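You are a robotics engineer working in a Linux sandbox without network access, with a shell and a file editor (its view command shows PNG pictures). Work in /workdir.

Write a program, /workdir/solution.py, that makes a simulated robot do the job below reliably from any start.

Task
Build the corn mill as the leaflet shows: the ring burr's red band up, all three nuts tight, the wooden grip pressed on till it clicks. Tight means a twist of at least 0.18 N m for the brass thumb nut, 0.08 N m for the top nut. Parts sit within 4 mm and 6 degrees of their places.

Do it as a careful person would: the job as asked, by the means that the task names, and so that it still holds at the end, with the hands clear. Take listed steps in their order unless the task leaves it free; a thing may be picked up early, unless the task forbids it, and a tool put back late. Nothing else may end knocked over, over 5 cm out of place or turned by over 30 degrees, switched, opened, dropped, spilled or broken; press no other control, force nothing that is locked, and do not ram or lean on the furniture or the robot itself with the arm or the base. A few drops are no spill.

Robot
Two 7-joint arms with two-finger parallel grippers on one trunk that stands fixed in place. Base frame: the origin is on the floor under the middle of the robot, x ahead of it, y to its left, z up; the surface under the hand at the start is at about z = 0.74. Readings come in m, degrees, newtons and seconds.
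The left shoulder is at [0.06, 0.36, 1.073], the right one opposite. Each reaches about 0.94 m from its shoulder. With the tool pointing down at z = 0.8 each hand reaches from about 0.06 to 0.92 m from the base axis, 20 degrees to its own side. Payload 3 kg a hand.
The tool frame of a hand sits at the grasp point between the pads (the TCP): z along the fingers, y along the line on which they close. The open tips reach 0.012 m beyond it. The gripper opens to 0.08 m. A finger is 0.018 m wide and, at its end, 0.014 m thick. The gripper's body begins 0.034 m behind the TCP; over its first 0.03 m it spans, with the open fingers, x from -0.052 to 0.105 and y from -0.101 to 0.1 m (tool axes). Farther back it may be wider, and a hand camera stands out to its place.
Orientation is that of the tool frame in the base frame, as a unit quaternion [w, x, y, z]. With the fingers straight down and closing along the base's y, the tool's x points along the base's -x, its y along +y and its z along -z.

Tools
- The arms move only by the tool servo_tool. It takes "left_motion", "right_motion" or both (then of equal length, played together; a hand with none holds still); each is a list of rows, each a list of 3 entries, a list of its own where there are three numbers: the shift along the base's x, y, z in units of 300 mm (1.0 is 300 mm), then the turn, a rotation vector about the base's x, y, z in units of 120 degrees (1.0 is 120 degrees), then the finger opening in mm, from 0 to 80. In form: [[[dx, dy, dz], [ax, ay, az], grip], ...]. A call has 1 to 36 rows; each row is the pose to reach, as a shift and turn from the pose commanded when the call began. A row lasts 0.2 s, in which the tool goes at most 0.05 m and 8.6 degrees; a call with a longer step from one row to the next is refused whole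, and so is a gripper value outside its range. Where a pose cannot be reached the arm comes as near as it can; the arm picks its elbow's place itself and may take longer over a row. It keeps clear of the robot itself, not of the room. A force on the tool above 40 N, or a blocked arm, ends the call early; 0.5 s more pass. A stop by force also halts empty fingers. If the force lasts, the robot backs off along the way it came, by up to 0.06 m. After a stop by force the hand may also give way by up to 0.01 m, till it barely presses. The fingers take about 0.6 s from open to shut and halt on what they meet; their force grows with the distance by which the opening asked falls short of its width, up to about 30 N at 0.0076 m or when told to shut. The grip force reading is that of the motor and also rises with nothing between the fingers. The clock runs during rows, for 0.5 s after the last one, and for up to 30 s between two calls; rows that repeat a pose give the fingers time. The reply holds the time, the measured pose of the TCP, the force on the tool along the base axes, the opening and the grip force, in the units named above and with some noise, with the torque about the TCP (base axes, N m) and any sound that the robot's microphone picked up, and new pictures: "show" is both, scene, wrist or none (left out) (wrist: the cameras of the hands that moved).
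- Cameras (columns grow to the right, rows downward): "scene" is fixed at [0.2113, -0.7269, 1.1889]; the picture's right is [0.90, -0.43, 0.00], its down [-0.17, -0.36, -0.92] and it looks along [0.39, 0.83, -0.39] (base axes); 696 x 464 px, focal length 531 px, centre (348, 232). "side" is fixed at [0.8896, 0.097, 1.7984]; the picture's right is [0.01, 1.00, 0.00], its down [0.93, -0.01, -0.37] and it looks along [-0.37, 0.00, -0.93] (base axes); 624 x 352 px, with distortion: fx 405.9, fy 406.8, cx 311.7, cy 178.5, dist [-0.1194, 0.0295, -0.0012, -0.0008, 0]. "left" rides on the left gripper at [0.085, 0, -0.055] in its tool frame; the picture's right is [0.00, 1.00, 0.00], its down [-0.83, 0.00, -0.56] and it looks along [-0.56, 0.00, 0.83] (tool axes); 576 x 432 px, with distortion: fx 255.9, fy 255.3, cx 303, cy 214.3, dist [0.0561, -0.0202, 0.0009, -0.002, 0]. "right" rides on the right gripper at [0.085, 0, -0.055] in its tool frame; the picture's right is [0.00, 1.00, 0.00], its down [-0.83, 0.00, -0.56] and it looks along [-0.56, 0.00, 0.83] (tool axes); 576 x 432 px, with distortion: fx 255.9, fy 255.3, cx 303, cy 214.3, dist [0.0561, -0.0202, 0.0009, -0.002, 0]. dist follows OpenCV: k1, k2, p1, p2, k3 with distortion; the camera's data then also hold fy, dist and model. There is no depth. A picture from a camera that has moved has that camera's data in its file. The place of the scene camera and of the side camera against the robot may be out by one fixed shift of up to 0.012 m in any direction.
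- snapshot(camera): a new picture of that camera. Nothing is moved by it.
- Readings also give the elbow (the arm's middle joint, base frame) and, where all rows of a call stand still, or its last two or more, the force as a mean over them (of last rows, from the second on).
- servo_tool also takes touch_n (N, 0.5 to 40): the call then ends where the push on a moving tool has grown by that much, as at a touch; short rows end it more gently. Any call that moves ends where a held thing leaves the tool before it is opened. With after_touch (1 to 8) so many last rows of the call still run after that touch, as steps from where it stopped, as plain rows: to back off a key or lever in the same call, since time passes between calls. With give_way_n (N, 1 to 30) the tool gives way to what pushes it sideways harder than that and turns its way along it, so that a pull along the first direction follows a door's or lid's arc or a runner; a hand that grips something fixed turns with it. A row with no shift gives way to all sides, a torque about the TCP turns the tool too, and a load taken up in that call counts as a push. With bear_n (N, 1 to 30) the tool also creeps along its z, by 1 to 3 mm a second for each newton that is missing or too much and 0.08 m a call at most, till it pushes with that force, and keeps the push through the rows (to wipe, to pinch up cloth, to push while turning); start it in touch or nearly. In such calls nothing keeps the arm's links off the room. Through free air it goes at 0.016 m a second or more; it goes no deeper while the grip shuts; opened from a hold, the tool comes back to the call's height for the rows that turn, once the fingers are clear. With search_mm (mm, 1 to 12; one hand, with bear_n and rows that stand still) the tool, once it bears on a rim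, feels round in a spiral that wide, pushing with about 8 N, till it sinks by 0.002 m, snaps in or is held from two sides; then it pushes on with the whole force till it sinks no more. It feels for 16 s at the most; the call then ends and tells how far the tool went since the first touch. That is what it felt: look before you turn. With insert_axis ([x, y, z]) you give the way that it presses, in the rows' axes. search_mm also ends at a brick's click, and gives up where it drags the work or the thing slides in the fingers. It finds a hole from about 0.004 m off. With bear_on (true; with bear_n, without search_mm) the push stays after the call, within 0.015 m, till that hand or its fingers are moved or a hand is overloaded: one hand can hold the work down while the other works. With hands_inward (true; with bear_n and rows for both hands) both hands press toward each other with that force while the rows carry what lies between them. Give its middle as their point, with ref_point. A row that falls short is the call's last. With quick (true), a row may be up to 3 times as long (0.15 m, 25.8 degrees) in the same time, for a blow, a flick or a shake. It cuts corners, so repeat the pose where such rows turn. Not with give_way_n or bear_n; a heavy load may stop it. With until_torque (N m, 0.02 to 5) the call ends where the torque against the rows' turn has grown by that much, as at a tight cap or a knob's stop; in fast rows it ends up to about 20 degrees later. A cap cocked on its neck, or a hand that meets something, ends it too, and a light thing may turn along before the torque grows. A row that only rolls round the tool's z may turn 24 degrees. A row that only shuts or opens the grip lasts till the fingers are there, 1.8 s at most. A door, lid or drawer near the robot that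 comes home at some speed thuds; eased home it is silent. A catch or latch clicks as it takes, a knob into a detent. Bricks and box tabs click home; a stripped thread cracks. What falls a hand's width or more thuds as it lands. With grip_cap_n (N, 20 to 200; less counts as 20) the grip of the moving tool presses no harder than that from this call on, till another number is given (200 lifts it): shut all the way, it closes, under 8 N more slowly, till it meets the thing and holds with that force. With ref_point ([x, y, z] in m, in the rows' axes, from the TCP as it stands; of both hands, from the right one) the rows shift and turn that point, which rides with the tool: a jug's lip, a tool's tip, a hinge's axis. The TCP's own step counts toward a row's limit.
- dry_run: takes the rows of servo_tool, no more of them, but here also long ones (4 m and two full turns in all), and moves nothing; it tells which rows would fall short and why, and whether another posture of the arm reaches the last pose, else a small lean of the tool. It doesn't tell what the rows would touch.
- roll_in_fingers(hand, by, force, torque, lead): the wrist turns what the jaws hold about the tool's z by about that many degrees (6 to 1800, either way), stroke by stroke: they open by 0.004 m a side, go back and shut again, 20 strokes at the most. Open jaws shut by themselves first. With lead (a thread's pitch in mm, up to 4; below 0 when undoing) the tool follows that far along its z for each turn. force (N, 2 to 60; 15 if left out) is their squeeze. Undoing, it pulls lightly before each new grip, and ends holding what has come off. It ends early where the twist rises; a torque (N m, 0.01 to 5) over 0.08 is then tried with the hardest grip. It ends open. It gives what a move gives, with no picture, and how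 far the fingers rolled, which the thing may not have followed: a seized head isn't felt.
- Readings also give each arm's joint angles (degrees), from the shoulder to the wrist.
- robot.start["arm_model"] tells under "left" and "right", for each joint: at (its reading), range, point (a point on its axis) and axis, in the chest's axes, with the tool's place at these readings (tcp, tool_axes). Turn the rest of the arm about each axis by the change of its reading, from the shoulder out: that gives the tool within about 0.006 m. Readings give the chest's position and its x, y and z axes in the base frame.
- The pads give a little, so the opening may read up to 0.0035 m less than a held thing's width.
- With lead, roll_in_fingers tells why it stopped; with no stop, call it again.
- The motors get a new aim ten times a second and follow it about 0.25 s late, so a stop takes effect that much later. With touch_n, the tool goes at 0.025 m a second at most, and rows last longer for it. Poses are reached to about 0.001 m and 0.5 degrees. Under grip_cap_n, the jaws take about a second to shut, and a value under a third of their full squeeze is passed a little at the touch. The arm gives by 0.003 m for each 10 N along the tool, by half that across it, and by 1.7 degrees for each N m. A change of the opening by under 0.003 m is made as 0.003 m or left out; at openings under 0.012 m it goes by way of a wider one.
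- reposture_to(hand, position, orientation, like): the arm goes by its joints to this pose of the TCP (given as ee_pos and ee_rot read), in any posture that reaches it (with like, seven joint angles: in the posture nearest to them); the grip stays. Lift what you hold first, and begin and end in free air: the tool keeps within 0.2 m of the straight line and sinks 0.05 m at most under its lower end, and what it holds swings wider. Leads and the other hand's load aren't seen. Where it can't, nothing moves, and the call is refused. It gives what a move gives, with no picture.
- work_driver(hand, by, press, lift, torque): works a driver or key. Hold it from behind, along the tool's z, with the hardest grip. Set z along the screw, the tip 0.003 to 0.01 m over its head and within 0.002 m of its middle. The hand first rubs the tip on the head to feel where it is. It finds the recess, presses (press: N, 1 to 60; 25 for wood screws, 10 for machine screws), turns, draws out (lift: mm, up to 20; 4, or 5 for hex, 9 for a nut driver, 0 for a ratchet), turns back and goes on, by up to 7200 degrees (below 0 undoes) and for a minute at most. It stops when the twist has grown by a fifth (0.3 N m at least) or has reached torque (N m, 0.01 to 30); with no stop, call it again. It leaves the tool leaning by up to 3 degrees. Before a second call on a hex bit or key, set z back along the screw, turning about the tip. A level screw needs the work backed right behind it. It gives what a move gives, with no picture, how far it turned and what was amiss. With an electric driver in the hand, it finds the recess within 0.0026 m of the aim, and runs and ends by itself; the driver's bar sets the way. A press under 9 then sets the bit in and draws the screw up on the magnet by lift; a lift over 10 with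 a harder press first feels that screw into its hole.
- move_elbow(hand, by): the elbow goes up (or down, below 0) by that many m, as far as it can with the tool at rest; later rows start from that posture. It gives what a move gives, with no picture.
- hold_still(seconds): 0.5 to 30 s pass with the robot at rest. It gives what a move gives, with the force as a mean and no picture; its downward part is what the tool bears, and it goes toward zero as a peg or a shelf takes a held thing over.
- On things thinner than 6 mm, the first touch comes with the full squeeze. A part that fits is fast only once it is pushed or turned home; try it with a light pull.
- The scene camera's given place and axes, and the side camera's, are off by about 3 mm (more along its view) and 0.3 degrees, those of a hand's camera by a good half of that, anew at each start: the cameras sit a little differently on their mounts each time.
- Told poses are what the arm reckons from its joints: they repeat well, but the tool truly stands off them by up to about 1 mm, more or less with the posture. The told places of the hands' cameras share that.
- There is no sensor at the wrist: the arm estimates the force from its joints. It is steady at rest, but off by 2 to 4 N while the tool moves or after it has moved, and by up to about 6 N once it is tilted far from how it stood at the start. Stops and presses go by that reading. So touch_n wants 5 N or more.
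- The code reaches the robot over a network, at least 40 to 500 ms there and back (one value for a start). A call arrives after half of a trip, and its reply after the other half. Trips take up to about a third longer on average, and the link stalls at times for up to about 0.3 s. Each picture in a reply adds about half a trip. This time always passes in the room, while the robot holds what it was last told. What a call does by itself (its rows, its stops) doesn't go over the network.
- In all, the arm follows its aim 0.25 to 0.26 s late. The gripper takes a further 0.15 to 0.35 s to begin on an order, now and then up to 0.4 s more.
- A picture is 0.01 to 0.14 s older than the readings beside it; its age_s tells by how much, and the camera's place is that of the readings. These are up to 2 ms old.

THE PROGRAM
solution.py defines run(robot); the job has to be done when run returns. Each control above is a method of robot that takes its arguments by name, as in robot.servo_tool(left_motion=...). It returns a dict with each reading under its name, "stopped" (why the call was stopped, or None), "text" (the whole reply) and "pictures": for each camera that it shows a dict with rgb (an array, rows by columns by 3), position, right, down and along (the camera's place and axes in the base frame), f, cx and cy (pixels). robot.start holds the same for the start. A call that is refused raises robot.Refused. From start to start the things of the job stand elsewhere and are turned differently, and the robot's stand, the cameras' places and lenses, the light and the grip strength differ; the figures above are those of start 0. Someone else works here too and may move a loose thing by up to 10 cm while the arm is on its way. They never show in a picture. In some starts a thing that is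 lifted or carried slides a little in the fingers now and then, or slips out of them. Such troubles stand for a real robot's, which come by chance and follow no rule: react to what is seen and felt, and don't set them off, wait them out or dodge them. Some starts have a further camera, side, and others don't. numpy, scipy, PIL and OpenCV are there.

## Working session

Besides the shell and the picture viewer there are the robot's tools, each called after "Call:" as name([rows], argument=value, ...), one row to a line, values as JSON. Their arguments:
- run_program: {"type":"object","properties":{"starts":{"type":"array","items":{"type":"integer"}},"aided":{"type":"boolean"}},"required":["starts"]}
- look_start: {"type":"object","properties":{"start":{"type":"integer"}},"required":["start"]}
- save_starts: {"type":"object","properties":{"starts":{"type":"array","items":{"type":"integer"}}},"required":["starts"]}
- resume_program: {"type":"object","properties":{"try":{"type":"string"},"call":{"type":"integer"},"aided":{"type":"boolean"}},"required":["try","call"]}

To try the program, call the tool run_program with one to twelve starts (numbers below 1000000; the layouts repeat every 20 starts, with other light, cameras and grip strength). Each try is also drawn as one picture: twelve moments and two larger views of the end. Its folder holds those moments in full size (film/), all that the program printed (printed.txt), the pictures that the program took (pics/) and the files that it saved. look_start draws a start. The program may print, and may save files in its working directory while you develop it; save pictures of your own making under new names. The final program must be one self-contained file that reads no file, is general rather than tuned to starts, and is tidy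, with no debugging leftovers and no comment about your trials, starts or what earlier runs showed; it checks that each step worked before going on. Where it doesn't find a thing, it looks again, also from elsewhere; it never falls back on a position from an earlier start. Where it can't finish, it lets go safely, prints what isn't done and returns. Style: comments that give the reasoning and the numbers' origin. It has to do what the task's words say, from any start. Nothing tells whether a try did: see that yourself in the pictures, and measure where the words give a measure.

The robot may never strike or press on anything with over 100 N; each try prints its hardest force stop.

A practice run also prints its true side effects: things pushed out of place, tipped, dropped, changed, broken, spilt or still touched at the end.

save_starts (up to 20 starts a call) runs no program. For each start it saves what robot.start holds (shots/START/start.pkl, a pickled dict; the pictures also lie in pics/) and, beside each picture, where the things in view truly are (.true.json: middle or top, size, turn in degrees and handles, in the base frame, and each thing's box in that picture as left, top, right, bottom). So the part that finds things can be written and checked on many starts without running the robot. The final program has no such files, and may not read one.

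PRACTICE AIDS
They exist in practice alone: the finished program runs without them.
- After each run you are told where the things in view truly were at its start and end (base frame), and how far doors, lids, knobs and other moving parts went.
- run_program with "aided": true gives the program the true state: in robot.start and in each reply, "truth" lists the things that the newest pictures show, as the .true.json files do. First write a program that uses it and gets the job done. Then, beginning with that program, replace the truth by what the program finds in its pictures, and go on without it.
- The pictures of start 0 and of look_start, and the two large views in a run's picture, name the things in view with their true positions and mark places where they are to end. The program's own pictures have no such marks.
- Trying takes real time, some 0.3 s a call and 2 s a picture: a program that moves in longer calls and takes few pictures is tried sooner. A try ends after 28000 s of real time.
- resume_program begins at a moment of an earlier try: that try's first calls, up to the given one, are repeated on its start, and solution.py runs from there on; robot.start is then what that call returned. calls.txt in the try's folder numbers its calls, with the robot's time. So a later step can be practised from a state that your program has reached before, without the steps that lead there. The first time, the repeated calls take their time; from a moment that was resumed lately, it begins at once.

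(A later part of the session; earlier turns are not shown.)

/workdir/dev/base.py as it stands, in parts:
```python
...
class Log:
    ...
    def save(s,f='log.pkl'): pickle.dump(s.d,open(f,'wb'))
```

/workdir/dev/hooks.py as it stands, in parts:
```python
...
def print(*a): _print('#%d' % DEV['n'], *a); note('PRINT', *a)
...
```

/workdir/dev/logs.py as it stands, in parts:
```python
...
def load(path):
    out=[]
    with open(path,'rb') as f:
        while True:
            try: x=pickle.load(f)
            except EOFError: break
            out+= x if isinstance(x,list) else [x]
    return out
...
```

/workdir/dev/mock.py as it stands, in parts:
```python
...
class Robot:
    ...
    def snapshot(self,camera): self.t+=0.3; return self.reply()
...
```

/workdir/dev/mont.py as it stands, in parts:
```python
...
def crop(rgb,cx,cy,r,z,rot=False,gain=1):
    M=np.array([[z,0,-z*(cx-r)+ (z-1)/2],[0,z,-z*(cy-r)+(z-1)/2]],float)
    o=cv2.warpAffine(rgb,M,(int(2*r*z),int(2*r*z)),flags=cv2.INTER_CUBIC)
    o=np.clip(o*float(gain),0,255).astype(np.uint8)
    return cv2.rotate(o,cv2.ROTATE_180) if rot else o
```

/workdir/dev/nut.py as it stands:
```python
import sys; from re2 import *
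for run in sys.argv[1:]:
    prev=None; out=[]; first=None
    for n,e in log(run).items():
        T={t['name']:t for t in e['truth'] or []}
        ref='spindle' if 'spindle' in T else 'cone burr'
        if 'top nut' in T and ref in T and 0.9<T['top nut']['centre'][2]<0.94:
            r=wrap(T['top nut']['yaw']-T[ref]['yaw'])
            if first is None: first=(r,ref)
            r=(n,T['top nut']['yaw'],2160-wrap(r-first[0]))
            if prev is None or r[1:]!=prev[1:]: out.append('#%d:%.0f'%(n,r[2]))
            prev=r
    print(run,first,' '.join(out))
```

```bash
cd /workdir/dev; cat > t46.py <<'EOF'
import sys,json,glob,numpy as np
run,lo,hi=sys.argv[1],int(sys.argv[2]),int(sys.argv[3])
calls=[l.split() for l in open(f'/workdir/runs/{run}/calls.txt')]
pics={int(f.split('/')[-1].split('_')[0]):f for f in glob.glob(f'/workdir/runs/{run}/pics/*.json')}
out=[];t0=0
for c in calls:
    n=int(c[0]); t=float(c[1])
    if lo<=n<=hi and c[3]!='hold_still':
        s='%d:%s%.1f'%(n,c[3][:2],t-t0)
        if n in pics and c[3]=='snapshot':
            p=json.load(open(pics[n])); s='[%d t%.0f %s %s]\n'%(n,t,pics[n].split('_')[-1][0],np.round(np.array(p['position'])*1000).astype(int))
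        out.append(s)
    t0=t
print(' '.join(out))
EOF
python t46.py 047_start401 17 125
```

```text
17:se17.4 18:re3.7 19:re2.6 20:re2.4 22:sn0.3 23:se3.2 25:sn0.3 26:se2.6 27:se1.5 28:se1.6 30:sn0.3 31:se2.2 32:re4.8 33:re3.0 34:se7.8 35:re2.4 36:se2.2 37:se3.2 39:sn0.3 40:re5.1 41:se1.2 42:se3.3 44:sn0.3 45:re5.3 46:se1.3 47:se3.2 49:sn0.4 50:re5.0 51:re3.5 52:se1.2 53:se3.3 55:sn0.3 56:se14.7 57:re3.2 58:re2.7 60:sn0.3 61:se3.0 63:sn0.4 64:se2.4 65:se1.4 66:se2.1 68:sn0.4 69:se2.3 70:re5.2 71:re1.5 73:sn0.4 74:se3.6 76:sn0.3 77:se3.4 78:se3.4 79:se1.4 80:se1.7 81:re2.0 82:se1.8 84:sn0.4 85:se4.2 86:se4.2 87:se2.2 88:se1.0 89:se1.5 91:sn0.3 92:se4.7 93:re1.9 94:re2.0 95:re2.2 97:sn0.4 98:se2.9 100:sn0.3 101:se2.4 102:se1.2 103:se2.3 104:se1.6 105:re2.7 106:re2.2 107:se5.1 108:re3.3 109:re1.1 111:sn0.3 112:se3.8 113:se1.1 114:se2.0 115:se2.3 116:se1.7 118:sn0.3 119:se4.5 120:re3.6 121:re2.6 122:re3.8 124:sn0.3 125:se3.1
```

```bash
cd /workdir/dev; ls ../runs/047_start401/pics | grep png | sort -n | sed -n 1,30p | tr '\n' ' '; sed -i 's/if n in pics and/if n-1 in pics and/; s/pics\[n\]/pics[n-1]/g' t46.py; python t46.py 047_start401 17 100
```

```text
000_left.png 000_right.png 000_scene.png 000_side.png 007_left.png 009_right.png 016_left.png 019_right.png 027_right.png 031_right.png 037_right.png 050_right.png 057_right.png 064_right.png 071_right.png 077_right.png 081_right.png 087_right.png 093_right.png 096_right.png 106_right.png 114_right.png 121_right.png 125_right.png 137_right.png 145_right.png 152_left.png 156_left.png 165_left.png 172_left.png 17:se17.4 18:re3.7 19:re2.6 20:re2.4 22:sn0.3 23:se3.2 25:sn0.3 26:se2.6 27:se1.5 28:se1.6 30:sn0.3 31:se2.2 32:re4.8 33:re3.0 34:se7.8 35:re2.4 36:se2.2 37:se3.2 39:sn0.3 40:re5.1 41:se1.2 42:se3.3 44:sn0.3 45:re5.3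 46:se1.3 47:se3.2 49:sn0.4 50:re5.0 51:re3.5 52:se1.2 53:se3.3 55:sn0.3 56:se14.7 57:re3.2 58:re2.7 60:sn0.3 61:se3.0 63:sn0.4 64:se2.4 65:se1.4 66:se2.1 68:sn0.4 69:se2.3 70:re5.2 71:re1.5 73:sn0.4 74:se3.6 76:sn0.3 77:se3.4 78:se3.4 79:se1.4 80:se1.7 81:re2.0 82:se1.8 84:sn0.4 85:se4.2 86:se4.2 87:se2.2 88:se1.0 89:se1.5 91:sn0.3 92:se4.7 93:re1.9 94:re2.0 95:re2.2 [97 t217 r [411   8 860]]
 98:se2.9 100:sn0.3
```

```bash
cd /workdir/dev; cat > t46.py <<'EOF'
import sys,json,glob,numpy as np
def index(run):
    calls=[l.split() for l in open(f'/workdir/runs/{run}/calls.txt')]
    files=sorted((f for f in glob.glob(f'/workdir/runs/{run}/pics/*.json') if not f.split('/')[-1].startswith('000') and 'true' not in f),key=lambda f:int(f.split('/')[-1].split('_')[0]))
    snaps=[int(c[0]) for c in calls if c[3]=='snapshot']; assert len(snaps)==len(files),(len(snaps),len(files))
    return calls,dict(zip(snaps,files))
if __name__=='__main__':
  run,lo,hi=sys.argv[1],int(sys.argv[2]),int(sys.argv[3])
  calls,pics=index(run); out=[];t0=0
  for c in calls:
    n=int(c[0]); t=float(c[1])
    if lo<=n<=hi and c[3]!='hold_still':
        s='%d:%s%.1f'%(n,c[3][:2],t-t0)
        if n in pics:
            p=json.load(open(pics[n])); s='[%d t%.0f %s %s]\n'%(n,t,pics[n].split('/')[-1][:-5],np.round(np.array(p['position'])*1000).astype(int))
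        out.append(s)
    t0=t
  print(' '.join(out))
EOF
python t46.py 047_start401 17 100
```

```text
17:se17.4 18:re3.7 19:re2.6 20:re2.4 [22 t47 027_right [226  94 869]]
 23:se3.2 [25 t52 031_right [228  93 836]]
 26:se2.6 27:se1.5 28:se1.6 [30 t59 037_right [227  92 808]]
 31:se2.2 32:re4.8 33:re3.0 34:se7.8 35:re2.4 36:se2.2 37:se3.2 [39 t86 050_right [ 422 -256 1070]]
 40:re5.1 41:se1.2 42:se3.3 [44 t98 057_right [ 486 -442  964]]
 45:re5.3 46:se1.3 47:se3.2 [49 t109 064_right [ 716 -374  919]]
 50:re5.0 51:re3.5 52:se1.2 53:se3.3 [55 t124 071_right [ 486 -307  964]]
 56:se14.7 57:re3.2 58:re2.7 [60 t146 077_right [232 259 896]]
 61:se3.0 [63 t151 081_right [234 257 866]]
 64:se2.4 65:se1.4 66:se2.1 [68 t158 087_right [233 258 836]]
 69:se2.3 70:re5.2 71:re1.5 [73 t169 093_right [400   8 907]]
 74:se3.6 [76 t174 096_right [411   8 860]]
 77:se3.4 78:se3.4 79:se1.4 80:se1.7 81:re2.0 82:se1.8 [84 t190 106_right [394   8 905]]
 85:se4.2 86:se4.2 87:se2.2 88:se1.0 89:se1.5 [91 t204 114_right [439   8 905]]
 92:se4.7 93:re1.9 94:re2.0 95:re2.2 [97 t217 121_right [569 218 976]]
 98:se2.9 [100 t221 125_right [570 219 945]]
```

```bash
cd /workdir/dev; python t46.py 047_start401 100 520 | grep -v "^ *[0-9]*:se[0-9.]* \[" | cut -c1-170
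```

```text
[100 t221 125_right [570 219 945]]
 101:se2.4 102:se1.2 103:se2.3 104:se1.6 105:re2.7 106:re2.2 107:se5.1 108:re3.3 109:re1.1 [111 t245 137_right [570 218 976]]
 112:se3.8 113:se1.1 114:se2.0 115:se2.3 116:se1.7 [118 t257 145_right [ 571  218 1000]]
 119:se4.5 120:re3.6 121:re2.6 122:re3.8 [124 t274 152_left [442 294 975]]
 128:se2.9 129:se1.2 130:se2.0 131:se1.9 132:re2.2 133:re1.6 [135 t292 165_left [438  82 999]]
 136:se3.3 137:se1.1 138:se2.2 139:se1.6 140:se1.8 [142 t303 172_left [ 439   83 1024]]
 143:se5.0 144:re1.5 145:re1.9 [147 t314 178_left [406 475 930]]
 151:se2.4 152:se1.5 153:se1.6 [155 t325 187_left [409 473 870]]
 156:se2.3 157:re2.6 158:re2.3 [160 t334 192_left [ 465    9 1088]]
 164:se2.7 165:se1.0 166:se8.0 167:se1.6 168:se1.5 169:se2.4 [171 t359 204_left [ 467    8 1070]]
 172:se8.4 173:re3.4 174:re1.5 [176 t374 210_left [567 264 926]]
 180:se2.5 181:se1.4 182:se2.1 [184 t387 218_left [565 264 867]]
 185:se2.5 186:re2.5 187:re2.2 [189 t395 224_left [ 458    8 1084]]
 190:se3.8 191:se1.0 192:se8.1 193:se1.8 194:se1.7 195:se2.6 [197 t416 233_left [ 457    8 1068]]
 198:se10.2 199:re2.9 200:re2.7 [202 t434 239_left [290 381 949]]
 206:se2.4 207:se1.2 208:se1.7 [210 t445 247_left [289 382 890]]
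 211:se2.5 212:re3.4 213:re1.5 [215 t454 252_left [ 505  -42 1107]]
 216:se3.8 217:se1.0 218:se8.0 219:se1.2 220:se1.5 221:se2.0 [223 t473 261_left [ 503  -48 1064]]
 224:se5.0 225:re2.5 226:re2.8 227:re2.4 228:re1.9 [230 t490 269_right [ 444 -241  869]]
 234:se2.6 235:se1.4 236:se1.7 [238 t502 277_right [ 445 -242  809]]
 239:se2.3 240:re2.2 241:re1.8 [243 t509 282_right [ 479  -76 1028]]
 247:se2.8 248:se1.0 249:se3.3 250:se1.1 251:se1.3 252:se17.4 253:se1.2 254:se1.5 255:se1.0 256:se1.6 257:se17.2 258:se1.3 259:se1.4 260:se1.0 261:se1.6 262:se1.1 263:se1
 289:se5.4 290:re2.4 291:re1.8 [293 t614 336_right [310  42 872]]
 297:se2.2 298:se1.5 299:se1.4 [301 t626 344_right [309  42 812]]
 302:se2.2 303:re1.9 304:re1.3 [306 t633 349_right [480 -15 998]]
 307:se2.7 308:se1.0 309:se2.0 310:se1.6 311:se1.7 [313 t643 357_right [ 479  -15 1026]]
 314:se5.5 315:re1.5 [317 t652 361_right [ 503  -13 1028]]
 321:se2.4 322:se1.5 323:ro42.7 324:se1.3 [326 t706 371_right [462 154 969]]
 327:se2.5 328:ro51.0 329:se1.2 [331 t762 377_right [462 153 964]]
 332:se2.5 333:ro51.5 334:se1.3 [336 t819 383_right [463 155 962]]
 337:se2.3 338:ro25.9 339:se1.2 [341 t850 388_right [408  29 961]]
 342:se2.6 343:se1.8 344:se9.5 345:re3.5 346:re3.1 347:re4.9 348:re3.3 349:re1.5 [351 t882 399_left [ 230 -109  872]]
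 355:se2.5 356:se1.3 357:se1.6 [359 t894 407_left [ 230 -110  812]]
 360:se3.1 361:re3.0 362:re2.2 [364 t904 412_left [480  30 997]]
 365:se3.1 366:se1.0 367:se1.9 368:se1.5 369:se1.6 [371 t915 420_left [ 480   30 1025]]
 372:se6.2 373:re1.9 [375 t925 424_left [ 458   28 1027]]
 379:se2.8 380:se1.4 381:ro41.6 382:se1.2 [384 t978 434_left [ 499 -139  965]]
 385:se2.5 386:ro50.2 387:se1.2 [389 t1034 440_left [ 498 -139  963]]
 390:se2.3 391:ro69.2 392:se1.3 [394 t1108 446_left [532   9 961]]
 395:se1.8 396:se1.8 397:se4.1 398:re1.9 399:re1.7 [401 t1121 453_left [529 228 872]]
 405:se2.2 406:se1.2 407:se1.6 [409 t1133 461_left [530 227 812]]
 410:se2.3 411:re2.4 412:re1.6 [414 t1141 466_left [ 481   91 1030]]
 415:se2.7 416:se1.0 417:se4.4 418:se1.7 419:se1.8 [421 t1154 473_left [ 481   92 1025]]
 422:se3.8 423:re2.9 424:re2.6 425:re5.3 [427 t1170 480_right [ 639 -426  868]]
 431:se2.5 432:se1.2 433:se1.7 [435 t1182 488_right [ 639 -426  809]]
 436:se2.4 437:re6.2 438:re3.6 [440 t1196 493_right [ 481   59 1027]]
 441:se2.9 442:se1.1 443:se1.8 444:se1.0 445:se2.1 446:se1.1 447:se1.6 448:se1.6 [450 t1210 503_right [ 481   62 1022]]
 451:se5.4 452:re3.0 453:re3.1 [455 t1224 508_right [ 525 -136  874]]
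 459:se2.4 460:se1.4 461:se2.0 [463 t1236 517_right [ 527 -138  814]]
 464:se2.5 465:re1.9 466:re2.7 [468 t1244 522_right [ 407   50 1032]]
 469:se3.2 470:se1.0 471:se1.9 472:se1.6 473:se1.6 [475 t1256 529_right [ 406   51 1044]]
 476:se11.5 477:re3.5 478:re2.4 479:re3.4 480:re2.5 [482 t1280 536_left [ 417  -51 1060]]
 486:se3.0 487:se1.5 [489 t1292 543_left [ 417  -52 1001]]
 493:se3.4 494:se1.2 495:se2.9 496:se1.2 497:se1.6 498:se2.9 499:se1.4 500:se1.2 501:se2.9 502:se1.3 503:se1.7 504:se2.8 505:se1.6 506:se1.3 507:se2.8 508:se1.2 509:se1.5
 516:se3.4 517:se1.2 518:se2.9 519:se1.2 520:se1.7
```

```bash
cd /workdir; cat > solution.py <<'EOF'
def run(robot):
    s = robot.start
    print(s.get('stopped'), [(k, s[k]) for k in s if k.startswith('right') or k == 't'])
    print([l for l in s.get('text', '').split('\n') if not l.startswith(('left', 'right_', 'chest', 'truth'))][:8])
    robot.snapshot(camera='scene')
EOF
```

```text
(no output)
```

Call:
resume_program(try="047_start401", call=32)

```text
start 401: the program ran to its end; ended at 67 s after 1 calls; force stops 0; side effects: cm crank is still touched; picture: runs/049_start401/film.png
truly, at the start (base frame, m): mill body middle [0.458, 0.007, 0.82], turned -91.0 degrees; meal drawer middle [0.293, 0.251, 0.758], turned 83.0 degrees; spindle middle [0.486, 0.219, 0.818], turned -90.0 degrees; cone burr middle [0.424, 0.468, 0.754], turned 38.0 degrees; ring burr middle [0.581, 0.278, 0.754], turned 139.0 degrees; copper hopper middle [0.293, 0.437, 0.765], turned 152.0 degrees; bridge middle [0.529, -0.229, 0.746], turned 9.0 degrees; spacer middle [0.53, 0.142, 0.75], turned -107.0 degrees; crank middle [0.296, 0.033, 0.751], turned 138.0 degrees; brass thumb nut middle [0.315, -0.11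, 0.747], turned -178.0 degrees; brass thumb nut middle [0.309, 0.127, 0.747], turned 132.0 degrees; top nut middle [0.609, -0.16, 0.75], turned 163.0 degrees; wooden grip middle [0.404, -0.208, 0.756], turned -22.0 degrees; mill leaflet middle [0.764, 0.002, 0.873], turned -85.0 degrees; peg block middle [0.486, 0.219, 0.75], turned -90.0 degrees
truly, at the end (base frame, m): mill body middle [0.458, 0.007, 0.82], turned -91.0 degrees; meal drawer middle [0.293, 0.251, 0.758], turned 83.0 degrees; spindle middle [0.486, 0.219, 0.818], turned -90.0 degrees; cone burr middle [0.424, 0.468, 0.754], turned 38.0 degrees; ring burr middle [0.581, 0.278, 0.754], turned 139.0 degrees; copper hopper middle [0.293, 0.437, 0.765], turned 152.0 degrees; bridge middle [0.529, -0.229, 0.746], turned 9.0 degrees; spacer middle [0.53, 0.142, 0.75], turned -107.0 degrees; crank middle [0.477, -0.135, 1.034], turned 144.0 degrees; brass thumb nut middle [0.315, -0.11, 0.747], turned -178.0 degrees; brass thumb nut middle [0.309, 0.127, 0.747], turned 132.0 degrees; top nut middle [0.609, -0.16, 0.75], turned 163.0 degrees; wooden grip middle [0.404, -0.208, 0.756], turned -22.0 degrees; mill leaflet middle [0.764, 0.002, 0.873], turned -85.0 degrees
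None [('t', 66.3), ('right_ee_pos', [0.4722, -0.1315, 1.0359]), ('right_ee_rot', [-0.011, 0.307, 0.952, -0.01]), ('right_contact_force', [0.2, -0.8, -1.9]), ('right_torque', [0.1, -0.2, -0.37]), ('right_gripper_width', 0.0154), ('right_gripper_force', 32.4), ('right_joint angles', [52.5, -10.6, -22.9, 134.7, -4.8, 56.8, 68.4]), ('right_elbow', [0.0961, -0.366, 1.398])]
['t: 66.3']
```

Call:
resume_program(try="047_start401", call=33)

```text
start 401: the program ran to its end; ended at 70 s after 1 calls; force stops 0; side effects: cm crank is still touched; picture: runs/050_start401/film.png
truly, at the start (base frame, m): mill body middle [0.458, 0.007, 0.82], turned -91.0 degrees; meal drawer middle [0.293, 0.251, 0.758], turned 83.0 degrees; spindle middle [0.486, 0.219, 0.818], turned -90.0 degrees; cone burr middle [0.424, 0.468, 0.754], turned 38.0 degrees; ring burr middle [0.581, 0.278, 0.754], turned 139.0 degrees; copper hopper middle [0.293, 0.437, 0.765], turned 152.0 degrees; bridge middle [0.529, -0.229, 0.746], turned 9.0 degrees; spacer middle [0.53, 0.142, 0.75], turned -107.0 degrees; crank middle [0.296, 0.033, 0.751], turned 138.0 degrees; brass thumb nut middle [0.315, -0.11, 0.747], turned -178.0 degrees; brass thumb nut middle [0.309, 0.127, 0.747], turned 132.0 degrees; top nut middle [0.609, -0.16, 0.75], turned 163.0 degrees; wooden grip middle [0.404, -0.208, 0.756], turned -22.0 degrees; mill leaflet middle [0.764, 0.002, 0.873], turned -85.0 degrees; peg block middle [0.486, 0.219, 0.75], turned -90.0 degrees
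truly, at the end (base frame, m): mill body middle [0.458, 0.007, 0.82], turned -91.0 degrees; meal drawer middle [0.293, 0.251, 0.758], turned 83.0 degrees; spindle middle [0.486, 0.219, 0.818], turned -90.0 degrees; cone burr middle [0.424, 0.468, 0.754], turned 38.0 degrees; ring burr middle [0.581, 0.278, 0.754], turned 139.0 degrees; copper hopper middle [0.293, 0.437, 0.765], turned 152.0 degrees; bridge middle [0.529, -0.229, 0.746], turned 9.0 degrees; spacer middle [0.53, 0.142, 0.75], turned -107.0 degrees; crank middle [0.559, -0.379, 0.811], turned 150.0 degrees; brass thumb nut middle [0.315, -0.11, 0.747], turned -178.0 degrees; brass thumb nut middle [0.309, 0.127, 0.747], turned 132.0 degrees; top nut middle [0.609, -0.16, 0.75], turned 163.0 degrees; wooden grip middle [0.404, -0.208, 0.756], turned -22.0 degrees; roller middle [0.518, -0.79, 0.763], turned 0.0 degrees; mill leaflet middle [0.764, 0.002, 0.873], turned -85.0 degrees
None [('t', 68.9), ('right_ee_pos', [0.5537, -0.3763, 0.8133]), ('right_ee_rot', [-0.001, 0.261, 0.965, 0.001]), ('right_contact_force', [1.9, 1.4, -2.2]), ('right_torque', [0.0, 0.04, -0.08]), ('right_gripper_width', 0.0154), ('right_gripper_force', 32.4), ('right_joint angles', [-2.1, 19.4, 0.2, 138.0, 0.2, 22.6, 28.1]), ('right_elbow', [0.2431, -0.366, 1.344])]
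['t: 68.9']
```

```bash
cd /workdir/dev; python t46.py 047_start401 520 760 | grep ":re" | cut -c1-220; python t46.py 047_start401 240 295 | fold -w 200; cat ../runs/047_start401/printed.txt
```

```text
 670:se2.6 671:se6.7 672:re1.5 [674 t1584 732_left [ 404  -34 1054]]
 712:se2.5 713:se4.1 714:re2.3 715:re1.6 [717 t1651 776_left [ 321 -228  885]]
 726:se2.2 727:re1.6 728:re1.3 [730 t1669 789_left [ 394  -96 1035]]
 738:se3.6 739:re1.2 [741 t1687 801_left [ 394  -96 1061]]
 756:re4.3 757:re2.5
240:re2.2 241:re1.8 [243 t509 282_right [ 479  -76 1028]]
 244:se3.8 [246 t515 286_right [ 504  -77 1028]]
 247:se2.8 248:se1.0 249:se3.3 250:se1.1 251:se1.3 252:se17.4 253:se1.2 254:se1.5 255:se1.0 256:se1.6 257:se17.2 258:se1.3 259:se1.4 260:se1.0 261:se1.6 262:se1.1 263:se1.0 264:se1.4 265:se1.0 266:se1
.5 267:se1.1 268:se1.0 269:se1.5 270:se1.1 271:se1.3 272:se1.1 273:se1.0 274:se1.4 275:se1.0 276:se1.5 277:se1.0 278:se1.0 279:se1.7 280:se1.0 281:se1.2 282:se1.1 283:se1.0 284:se2.0 285:se1.5 286:se1
.8 [288 t602 331_right [ 479  -79 1024]]
 289:se5.4 290:re2.4 291:re1.8 [293 t614 336_right [310  42 872]]
 294:se3.5
Trouble: the crank slipped out of the fingers.
Trouble: the right arm was stopped on its way: stopped (right hand): the force on the tool passed its limit at 40 N (the readings are from after the stop); the commanded pose is now the measured one.
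The mill is built.
```

Call:
resume_program(try="047_start401", call=106)

```text
start 401: the program ran to its end; ended at 232 s after 1 calls; force stops 0; side effects: cm spindle is still touched; picture: runs/051_start401/film.png
truly, at the start (base frame, m): mill body middle [0.458, 0.007, 0.82], turned -91.0 degrees; meal drawer middle [0.293, 0.251, 0.758], turned 83.0 degrees; spindle middle [0.486, 0.219, 0.818], turned -90.0 degrees; cone burr middle [0.424, 0.468, 0.754], turned 38.0 degrees; ring burr middle [0.581, 0.278, 0.754], turned 139.0 degrees; copper hopper middle [0.293, 0.437, 0.765], turned 152.0 degrees; bridge middle [0.529, -0.229, 0.746], turned 9.0 degrees; spacer middle [0.53, 0.142, 0.75], turned -107.0 degrees; crank middle [0.296, 0.033, 0.751], turned 138.0 degrees; brass thumb nut middle [0.315, -0.11, 0.747], turned -178.0 degrees; brass thumb nut middle [0.309, 0.127, 0.747], turned 132.0 degrees; top nut middle [0.609, -0.16, 0.75], turned 163.0 degrees; wooden grip middle [0.404, -0.208, 0.756], turned -22.0 degrees; mill leaflet middle [0.764, 0.002, 0.873], turned -85.0 degrees; peg block middle [0.486, 0.219, 0.75], turned -90.0 degrees
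truly, at the end (base frame, m): mill body middle [0.458, 0.007, 0.82], turned -91.0 degrees; meal drawer middle [0.456, 0.007, 0.772], turned -91.0 degrees; spindle middle [0.482, 0.007, 0.901], turned -91.0 degrees; cone burr middle [0.424, 0.468, 0.754], turned 38.0 degrees; ring burr middle [0.581, 0.278, 0.754], turned 139.0 degrees; copper hopper middle [0.293, 0.437, 0.765], turned 152.0 degrees; bridge middle [0.529, -0.229, 0.746], turned 9.0 degrees; spacer middle [0.53, 0.142, 0.75], turned -107.0 degrees; brass thumb nut middle [0.315, -0.11, 0.747], turned -178.0 degrees; brass thumb nut middle [0.309, 0.127, 0.747], turned 132.0 degrees; top nut middle [0.609, -0.16, 0.75], turned 163.0 degrees; wooden grip middle [0.404, -0.208, 0.756], turned -22.0 degrees; peg block middle [0.486, 0.219, 0.75], turned -90.0 degrees; mill leaflet middle [0.764, 0.002, 0.873], turned -85.0 degrees
None [('t', 231.4), ('right_ee_pos', [0.4816, 0.0064, 0.9445]), ('right_ee_rot', [0.0, 1.0, -0.006, -0.001]), ('right_contact_force', [0.8, 0.5, -3.5]), ('right_torque', [0.17, -0.1, -0.22]), ('right_gripper_width', 0.0074), ('right_gripper_force', 32.4), ('right_joint angles', [38.5, 11.2, 2.6, 124.2, -0.6, 44.7, -137.9]), ('right_elbow', [0.1691, -0.269, 1.367])]
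['t: 231.4']
```

Call:
resume_program(try="047_start401", call=105)

```text
start 401: the program ran to its end; ended at 230 s after 1 calls; force stops 0; side effects: cm spindle is still touched; picture: runs/052_start401/film.png
truly, at the start (base frame, m): mill body middle [0.458, 0.007, 0.82], turned -91.0 degrees; meal drawer middle [0.293, 0.251, 0.758], turned 83.0 degrees; spindle middle [0.486, 0.219, 0.818], turned -90.0 degrees; cone burr middle [0.424, 0.468, 0.754], turned 38.0 degrees; ring burr middle [0.581, 0.278, 0.754], turned 139.0 degrees; copper hopper middle [0.293, 0.437, 0.765], turned 152.0 degrees; bridge middle [0.529, -0.229, 0.746], turned 9.0 degrees; spacer middle [0.53, 0.142, 0.75], turned -107.0 degrees; crank middle [0.296, 0.033, 0.751], turned 138.0 degrees; brass thumb nut middle [0.315, -0.11, 0.747], turned -178.0 degrees; brass thumb nut middle [0.309, 0.127, 0.747], turned 132.0 degrees; top nut middle [0.609, -0.16, 0.75], turned 163.0 degrees; wooden grip middle [0.404, -0.208, 0.756], turned -22.0 degrees; mill leaflet middle [0.764, 0.002, 0.873], turned -85.0 degrees; peg block middle [0.486, 0.219, 0.75], turned -90.0 degrees
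truly, at the end (base frame, m): mill body middle [0.458, 0.007, 0.82], turned -91.0 degrees; meal drawer middle [0.456, 0.007, 0.772], turned -91.0 degrees; spindle middle [0.497, 0.117, 1.066], turned -90.0 degrees; cone burr middle [0.424, 0.468, 0.754], turned 38.0 degrees; ring burr middle [0.581, 0.278, 0.754], turned 139.0 degrees; copper hopper middle [0.293, 0.437, 0.765], turned 152.0 degrees; bridge middle [0.529, -0.229, 0.746], turned 9.0 degrees; spacer middle [0.53, 0.142, 0.75], turned -107.0 degrees; crank middle [0.519, -0.361, 0.751], turned 147.0 degrees; brass thumb nut middle [0.315, -0.11, 0.747], turned -178.0 degrees; brass thumb nut middle [0.309, 0.127, 0.747], turned 132.0 degrees; top nut middle [0.609, -0.16, 0.75], turned 163.0 degrees; wooden grip middle [0.404, -0.208, 0.756], turned -22.0 degrees; peg block middle [0.486, 0.219, 0.75], turned -90.0 degrees; mill leaflet middle [0.764, 0.002, 0.873], turned -85.0 degrees
None [('t', 229.4), ('right_ee_pos', [0.4964, 0.1165, 1.1097]), ('right_ee_rot', [0.0, 1.0, -0.002, -0.001]), ('right_contact_force', [-0.3, -0.7, -4.8]), ('right_torque', [0.16, -0.18, -0.15]), ('right_gripper_width', 0.0074), ('right_gripper_force', 32.4), ('right_joint angles', [44.4, 16.3, 3.6, 91.2, -1.0, 72.7, -131.7]), ('right_elbow', [0.1761, -0.239, 1.353])]
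['t: 229.4']
```

```bash
cd /workdir/dev; python - <<'EOF'
from PIL import Image
a=Image.open('../runs/047_start401/film/04_234s.png').convert('RGB'); print(a.size)
import glob
f=sorted(glob.glob('../runs/051_start401/pics/*scene.png'))[-1]; b=Image.open(f).convert('RGB')
c=Image.open('../runs/047_start401/pics/137_right.png').convert('RGB'); d=Image.open('../runs/047_start401/pics/165_left.png').convert('RGB')
W=Image.new('RGB',(1152,432+480))
box=(230,0,470,400)
W.paste(a.crop((210,0,498,300)).resize((461,480),Image.LANCZOS),(0,0)); W.paste(b.crop((210,0,498,300)).resize((461,480),Image.LANCZOS),(576,0)); W.paste(c,(0,480)); W.paste(d,(576,480)); W.save('../v/a.png')
EOF
```

```text
(640, 400)
```

View /workdir/v/a.png

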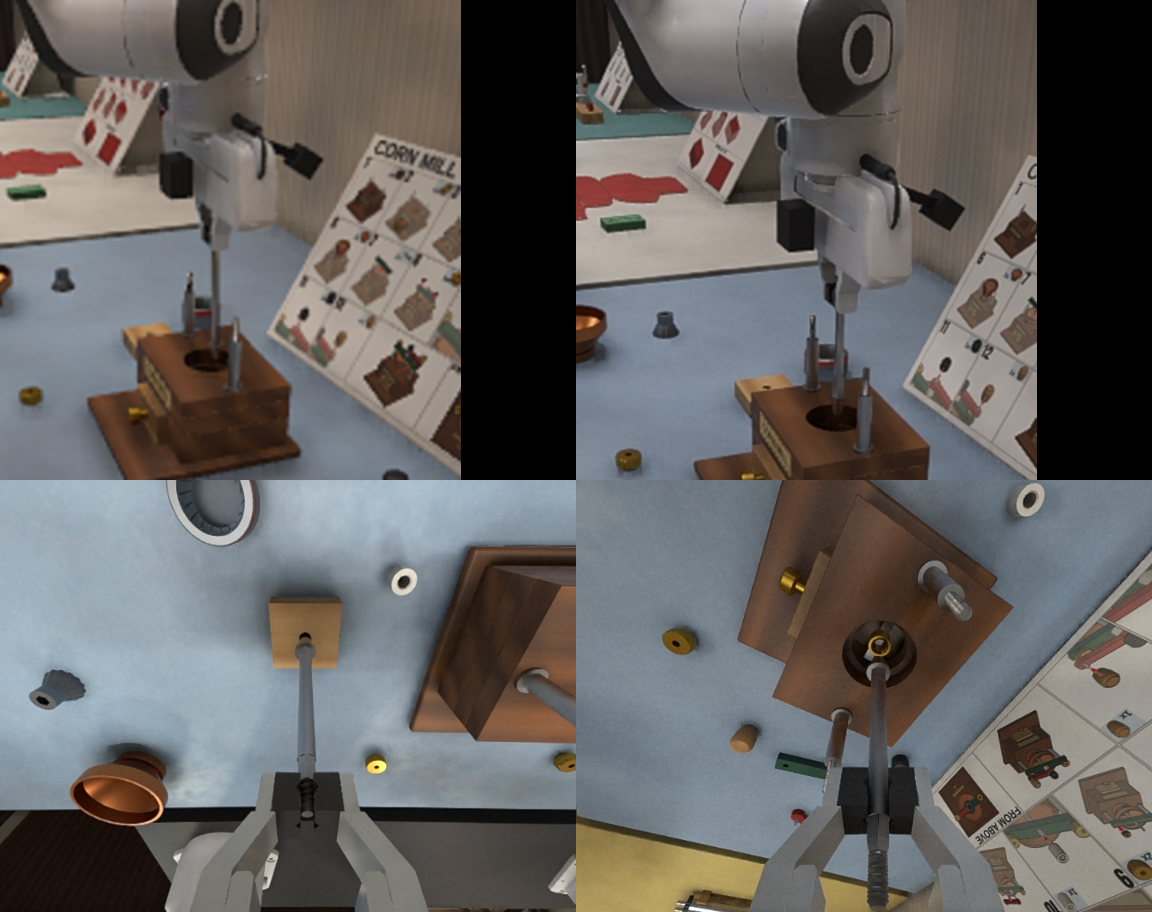

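```bash
cd /workdir/dev; python t46.py 047_start402 470 755 | sed 's/[0-9]*:se//g' | cut -c1-200
```

```text
2.6 [472 t1242 523_left [ 343 -226  841]]
 2.1 1.3 1.6 [477 t1249 529_left [ 342 -226  814]]
 2.1 479:re2.9 480:re2.4 [482 t1258 534_left [ 422   71 1032]]
 2.8 1.0 1.9 2.1 1.7 [489 t1269 541_left [ 421   73 1045]]
 12.9 491:re3.6 [493 t1287 545_left [ 338  -34 1059]]
 3.2 [496 t1292 548_left [ 336  -34 1028]]
 2.8 1.1 [500 t1297 552_left [337 -35 999]]
 2.0 [503 t1301 555_left [ 337  -35 1000]]
 2.7 1.2 2.8 1.2 1.6 2.8 1.7 1.2 2.8 1.2 1.5 2.9 1.6 1.2 2.8 1.1 1.4 2.8 [523 t1337 576_left [337 -35 997]]
 1.7 [526 t1340 579_left [337 -34 999]]
 3.1 1.2 2.7 1.2 1.6 2.8 1.7 1.2 2.8 1.2 1.6 2.8 1.6 1.2 2.8 1.3 1.5 2.7 [546 t1377 599_left [337 -34 996]]
 1.9 [549 t1380 602_left [338 -34 997]]
 3.3 1.1 2.8 1.2 1.6 2.9 [557 t1395 611_left [338 -34 996]]
 2.2 [560 t1398 614_left [339 -34 997]]
 3.2 1.2 2.8 1.2 1.4 2.9 [568 t1413 622_left [339 -33 996]]
 1.9 [571 t1416 625_left [339 -35 995]]
 3.1 1.2 2.9 1.3 1.6 2.8 [579 t1431 633_left [340 -36 995]]
 2.2 [582 t1435 636_left [338 -36 994]]
 2.6 1.2 2.8 1.2 1.6 2.8 [590 t1448 644_left [337 -36 993]]
 1.7 [593 t1452 647_left [338 -34 995]]
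 3.3 [596 t1457 650_left [443  70 995]]
 2.9 1.6 1.0 1.5 1.2 1.2 1.2 1.1 1.3 1.2 1.1 2.7 1.2 1.2 1.1 1.2 1.3 1.6 1.9 [617 t1486 672_left [332 -35 988]]
 1.9 [620 t1489 675_left [339 -35 995]]
 3.0 [623 t1494 678_left [444  68 994]]
 2.9 1.6 1.0 1.8 1.2 1.2 1.2 1.2 1.2 1.2 1.2 1.2 2.6 1.3 1.1 1.2 1.2 1.2 1.9 2.3 2.1 [646 t1527 701_left [333 -36 985]]
 1.7 [649 t1531 704_left [337 -35 994]]
 2.8 [652 t1535 708_left [443  68 994]]
 2.8 1.6 1.0 2.0 1.2 1.2 1.1 1.2 1.2 1.2 1.2 2.6 1.2 1.2 1.1 1.2 1.3 1.6 2.1 [673 t1564 729_left [332 -34 983]]
 1.6 [676 t1568 732_left [339 -36 995]]
 2.4 6.9 679:re1.8 [681 t1580 737_left [ 338  -35 1052]]
 2.9 [684 t1585 740_left [ 336  -34 1021]]
 2.3 1.5 [688 t1590 744_left [337 -34 993]]
 1.6 [691 t1594 747_left [338 -36 994]]
 2.3 1.0 1.6 1.0 [697 t1601 753_left [338 -35 995]]
 1.7 [700 t1604 756_left [338 -35 995]]
 2.4 1.0 1.4 1.0 [706 t1612 762_left [339 -35 995]]
 1.6 [709 t1615 765_left [338 -34 995]]
 2.4 4.3 712:re2.3 713:re1.4 [715 t1627 772_left [ 310 -195  884]]
 2.8 [718 t1632 775_left [ 309 -194  853]]
 2.2 1.2 1.8 [723 t1638 780_left [ 310 -195  824]]
 2.1 725:re1.6 726:re1.7 [728 t1645 785_left [ 338  -74 1036]]
 3.0 1.0 1.8 1.6 1.6 [735 t1656 792_left [ 336  -72 1046]]
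 3.7 737:re1.2 [739 t1662 796_left [ 337  -72 1063]]
 2.8 [742 t1667 799_left [ 337  -72 1031]]
 2.3 1.2 1.6 3.7 1.2 1.3 1.1 1.7 1.6 [753 t1684 810_left [ 338  -72 1040]]
 754:re3.4 755:re2.5
```

```bash
cd /workdir/dev; python t46.py 047_start402 17 470 | sed 's/ [0-9]*:se/ /g; s/ [0-9]*:re/ R/g; s/ [0-9]*:ro/ ROLL/g; s/_right/r/; s/_left/l/' | tr -d '\n' | sed 's/ R[0-9.]* \[/\n&/g' | cut -c1-330
```

```text
17:re33.0 R3.2 1.9 3.2 [22 t62 027r [ 356 -481 1098]] 6.3 R2.5 R3.4 R2.5
 R1.4 [29 t80 037l [198  25 871]] 2.6 [32 t84 040l [199  24 839]] 2.2 1.2 1.6 [37 t90 046l [199  23 812]] 2.0 R3.7
 R1.9 [42 t100 053l [ 433 -200  872]] 5.5 1.5 1.5 [47 t110 059l [ 434 -200  871]] 2.9 R1.8 R3.3 R3.2 R4.3 R2.7
 R1.3 [56 t131 071r [395 200 897]] 3.7 [59 t136 075r [396 200 866]] 2.4 1.4 2.0 [64 t144 081r [396 198 837]] 2.0 R4.1
 R2.0 [69 t153 087r [350  -5 907]] 3.5 [72 t158 090r [358  -9 860]] 3.3 3.4 1.5 1.7 R3.9 R2.2 R3.0 R6.8 R2.9 R3.1 1.8 [85 t193 106l [340  -6 905]] 4.2 4.2 2.5 0.9 1.4 [92 t208 114l [386  -8 905]] 3.9 R3.9
 R2.4 [97 t220 121l [574 170 975]] 2.9 [100 t225 124l [574 169 944]] 2.5 1.4 2.1 1.7 R1.6
 R1.2 [108 t237 133l [ 512  -12 1000]] 3.0 1.0 2.5 1.8 1.8 [115 t248 141l [ 512  -12 1025]] 6.7 R3.6 R2.5 R3.9 R2.9
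 R2.2 [123 t272 150r [496 277 931]] 2.7 [126 t276 154r [497 277 898]] 2.4 1.3 1.6 [131 t283 159r [497 276 872]] 2.3 R2.9
 R1.6 [136 t291 165r [ 413   -9 1088]] 3.0 [139 t296 168r [ 438  -10 1088]] 2.6 1.0 8.0 1.4 1.6 2.4 [147 t315 177r [ 414   -9 1070]] 8.4 R3.1 R2.9
 R3.8 [153 t334 184l [538 339 927]] 2.7 [156 t339 187l [537 340 894]] 2.3 1.2 2.2 [161 t346 193l [538 339 867]] 2.2 R2.0
 R1.6 [166 t353 198l [ 406   -7 1085]] 4.2 1.0 8.0 1.8 1.4 2.6 [174 t374 207l [ 406  -10 1068]] 10.4 R1.7
 R2.4 [179 t390 213l [348 276 950]] 2.7 [182 t394 216l [348 275 917]] 2.5 1.3 1.6 [187 t401 221l [349 276 889]] 2.4 R2.7
 R1.7 [192 t410 227l [ 381   22 1108]] 2.9 1.1 8.0 1.0 2.2 2.2 [200 t429 236l [ 383   22 1066]] 3.7 R2.9 R2.6
 R3.7 [206 t443 242r [ 499 -314  869]] 2.9 [209 t448 245r [ 498 -315  838]] 2.6 1.2 1.6 [214 t455 251r [ 498 -315  809]] 2.3 R2.1
 R2.3 [219 t463 256r [ 425  -94 1027]] 3.1 [222 t468 259r [ 450  -95 1027]] 2.7 1.0 3.0 1.0 1.0 2.0 1.6 1.8 [232 t483 270r [ 424  -94 1026]] 6.0 R2.3 R2.8 R4.3 R2.5
 R1.5 [240 t504 279l [ 410 -189  871]] 3.7 [243 t510 282l [ 411 -190  839]] 2.8 1.2 1.6 [248 t517 287l [ 410 -190  812]] 2.2 R3.6
 R1.2 [253 t526 292l [430 140 998]] 3.3 1.0 1.9 1.7 1.6 [260 t537 300l [ 431  140 1023]] 6.5
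 R1.4 [264 t546 304l [ 410  139 1027]] 3.3 [267 t551 307l [409 138 994]] 2.8 1.2 ROLL52.4 1.2 [273 t610 314l [411 138 966]] 1.6 ROLL52.4 1.2 [278 t667 320l [410 138 963]] 1.8 ROLL52.6 1.2 [283 t724 326l [411 139 960]] 2.1 ROLL16.3 1.2 [288 t746 331l [498 105 961]] 1.9 1.8 6.5 R3.1
 R1.4 [295 t762 339l [ 605 -199  872]] 3.0 [298 t766 342l [ 603 -200  840]] 2.5 1.2 1.6 [303 t773 347l [ 603 -200  812]] 2.0 R1.4
 R2.1 [308 t780 352l [511 -76 998]] 3.2 1.0 1.7 1.1 1.4 17.5 1.2 1.2 1.0 2.0 1.6 [321 t815 366l [ 507  -76 1024]] 10.6 R2.8 R2.6 R2.5
 R2.4 [328 t838 373r [ 482 -139 1028]] 3.5 [331 t843 376r [ 481 -138  996]] 3.2 1.4 ROLL43.0 1.2 [337 t893 383r [363 -15 964]] 2.0 ROLL51.6 1.2 [342 t950 389r [362 -16 963]] 2.1 ROLL61.0 1.2 [347 t1015 395r [ 342 -107  961]] 2.2 1.8 5.7 R2.3 R2.1 R4.3 R3.5
 R1.5 [357 t1040 405l [208 -74 872]] 2.7 [360 t1045 408l [209 -73 839]] 2.1 1.4 1.6 [365 t1051 413l [209 -73 812]] 2.7 R1.9
 R1.5 [370 t1059 418l [ 422   74 1029]] 2.6 1.1 4.1 2.0 1.8 [377 t1072 426l [ 423   75 1022]] 5.2 R3.2 R3.1 R2.5
 R2.2 [384 t1090 433r [ 402 -258  875]] 2.8 [387 t1095 436r [ 401 -257  842]] 2.4 1.4 1.2 1.7 1.2 1.5 [395 t1106 444r [ 416 -260  877]] 3.9
 R1.2 [399 t1112 448r [ 417 -261  875]] 2.9 [402 t1117 451r [ 416 -260  843]] 2.4 1.4 1.2 1.6 1.3 1.6 [410 t1128 460r [ 427 -268  877]] 3.9
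 R2.8 [414 t1136 464r [ 425 -279  844]] 2.8 [417 t1140 467r [ 424 -278  813]] 2.6 1.5 1.1 7.3 1.1 1.6 [425 t1157 475r [ 549 -379  845]] 4.3 R3.5
 R2.2 [430 t1169 480r [ 461 -283  869]] 2.6 [433 t1173 483r [ 460 -280  837]] 2.4 1.2 1.6 [438 t1180 488r [ 460 -282  810]] 2.3 R1.9
 R2.4 [443 t1188 494r [ 421 -130 1026]] 3.6 [446 t1193 497r [ 446 -130 1026]] 2.6 1.0 1.8 1.0 1.5 1.0 1.5 1.0 2.0 1.8 2.0 1.8 1.7 [461 t1216 512r [ 420 -130 1024]] 8.1 R2.4 R2.2 R4.0 R2.2
 R2.1 [469 t1238 520l [ 343 -226  873]] 2.6
```

```bash
cd /workdir/dev; python nut.py 048_start401 048_start402 | cut -c1-400; cat > t47.py <<'EOF'
import sys,json,re,numpy as np
from t46 import index
from PIL import Image, ImageDraw
# the last picture in which the hand is over the mill with the ring (tilted hold, before the hopper)
runs=sys.argv[1:]; W=Image.new('RGB',(4*330,((len(runs)+3)//4)*250))
for k,run in enumerate(runs):
    calls,pics=index(run); ns=sorted(pics)
    P=[json.load(open(pics[n])) for n in ns]
    first_roll=next(int(c[0]) for c in calls if c[3].startswith('roll'))
    # long slow lowering calls (>=7 s) mark cone, ring and hopper
    t=[0]+[float(c[1]) for c in calls]
    high=[i for i,(n,p) in enumerate(zip(ns,P)) if n<first_roll and 1.05<p['position'][2]<1.125 and p['along'][2]<-0.95]
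    groups=[]
    for i in high:
        if groups and i==groups[-1][-1]+1: groups[-1].append(i)
        else: groups.append([i])
    i=groups[-1][0]  # aiming the hopper shows the seated ring; the picture before the hopper was fetched too
    j=groups[-2][-1]
    im=Image.open(pics[ns[j]][:-5]+'.png').convert('RGB').crop((193,100,413,267)).resize((330,250),Image.LANCZOS)
    ImageDraw.Draw(im).text((4,4),run[-3:]+' #%d'%ns[j],fill='yellow'); W.paste(im,(k%4*330,k//4*250))
W.save('/workdir/v/a.png')
EOF
python t47.py $(ls ../runs | grep ^047)
```

```text
048_start401 (-27.0, 'spindle') #424:2160 #461:2154 #484:2149 #507:2138 #518:2142 #544:2161 #573:2160 #596:2161 #620:2160 #649:2160 #667:2161
048_start402 (-122.0, 'spindle') #487:2160 #521:2156 #544:2147 #555:2025 #566:2264 #577:2137 #588:2145 #619:2161 #643:2160 #674:2160 #698:2160 #727:2160 #745:2161
```

View /workdir/v/a.png

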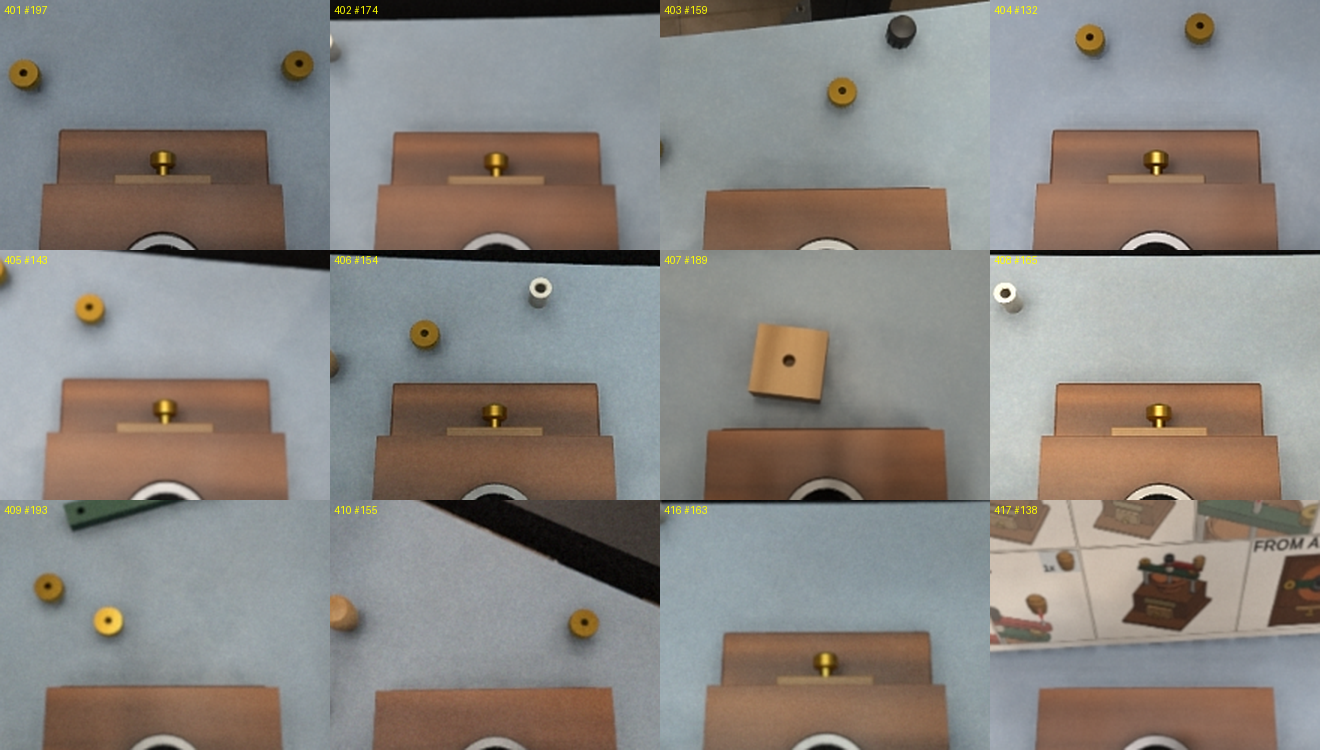

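```bash
cd /workdir && cat solution.py && cp dev/solution_047.py solution.py && cmp solution.py dev/solution_047.py && wc -l solution.py && ls && cat dev/build.sh
```

```text
def run(robot):
    s = robot.start
    print(s.get('stopped'), [(k, s[k]) for k in s if k.startswith('right') or k == 't'])
    print([l for l in s.get('text', '').split('\n') if not l.startswith(('left', 'right_', 'chest', 'truth'))][:8])
    robot.snapshot(camera='scene')
2380 solution.py
__pycache__
all_true.txt
dev
notes.txt
pics
proto
runs
shots
solution.py
src
start0
v
#!/bin/sh
cd /workdir
cat src/*.py > solution.py
[ "$1" = dev ] && cat dev/hooks.py >> solution.py
python -m py_compile solution.py && wc -l solution.py
```

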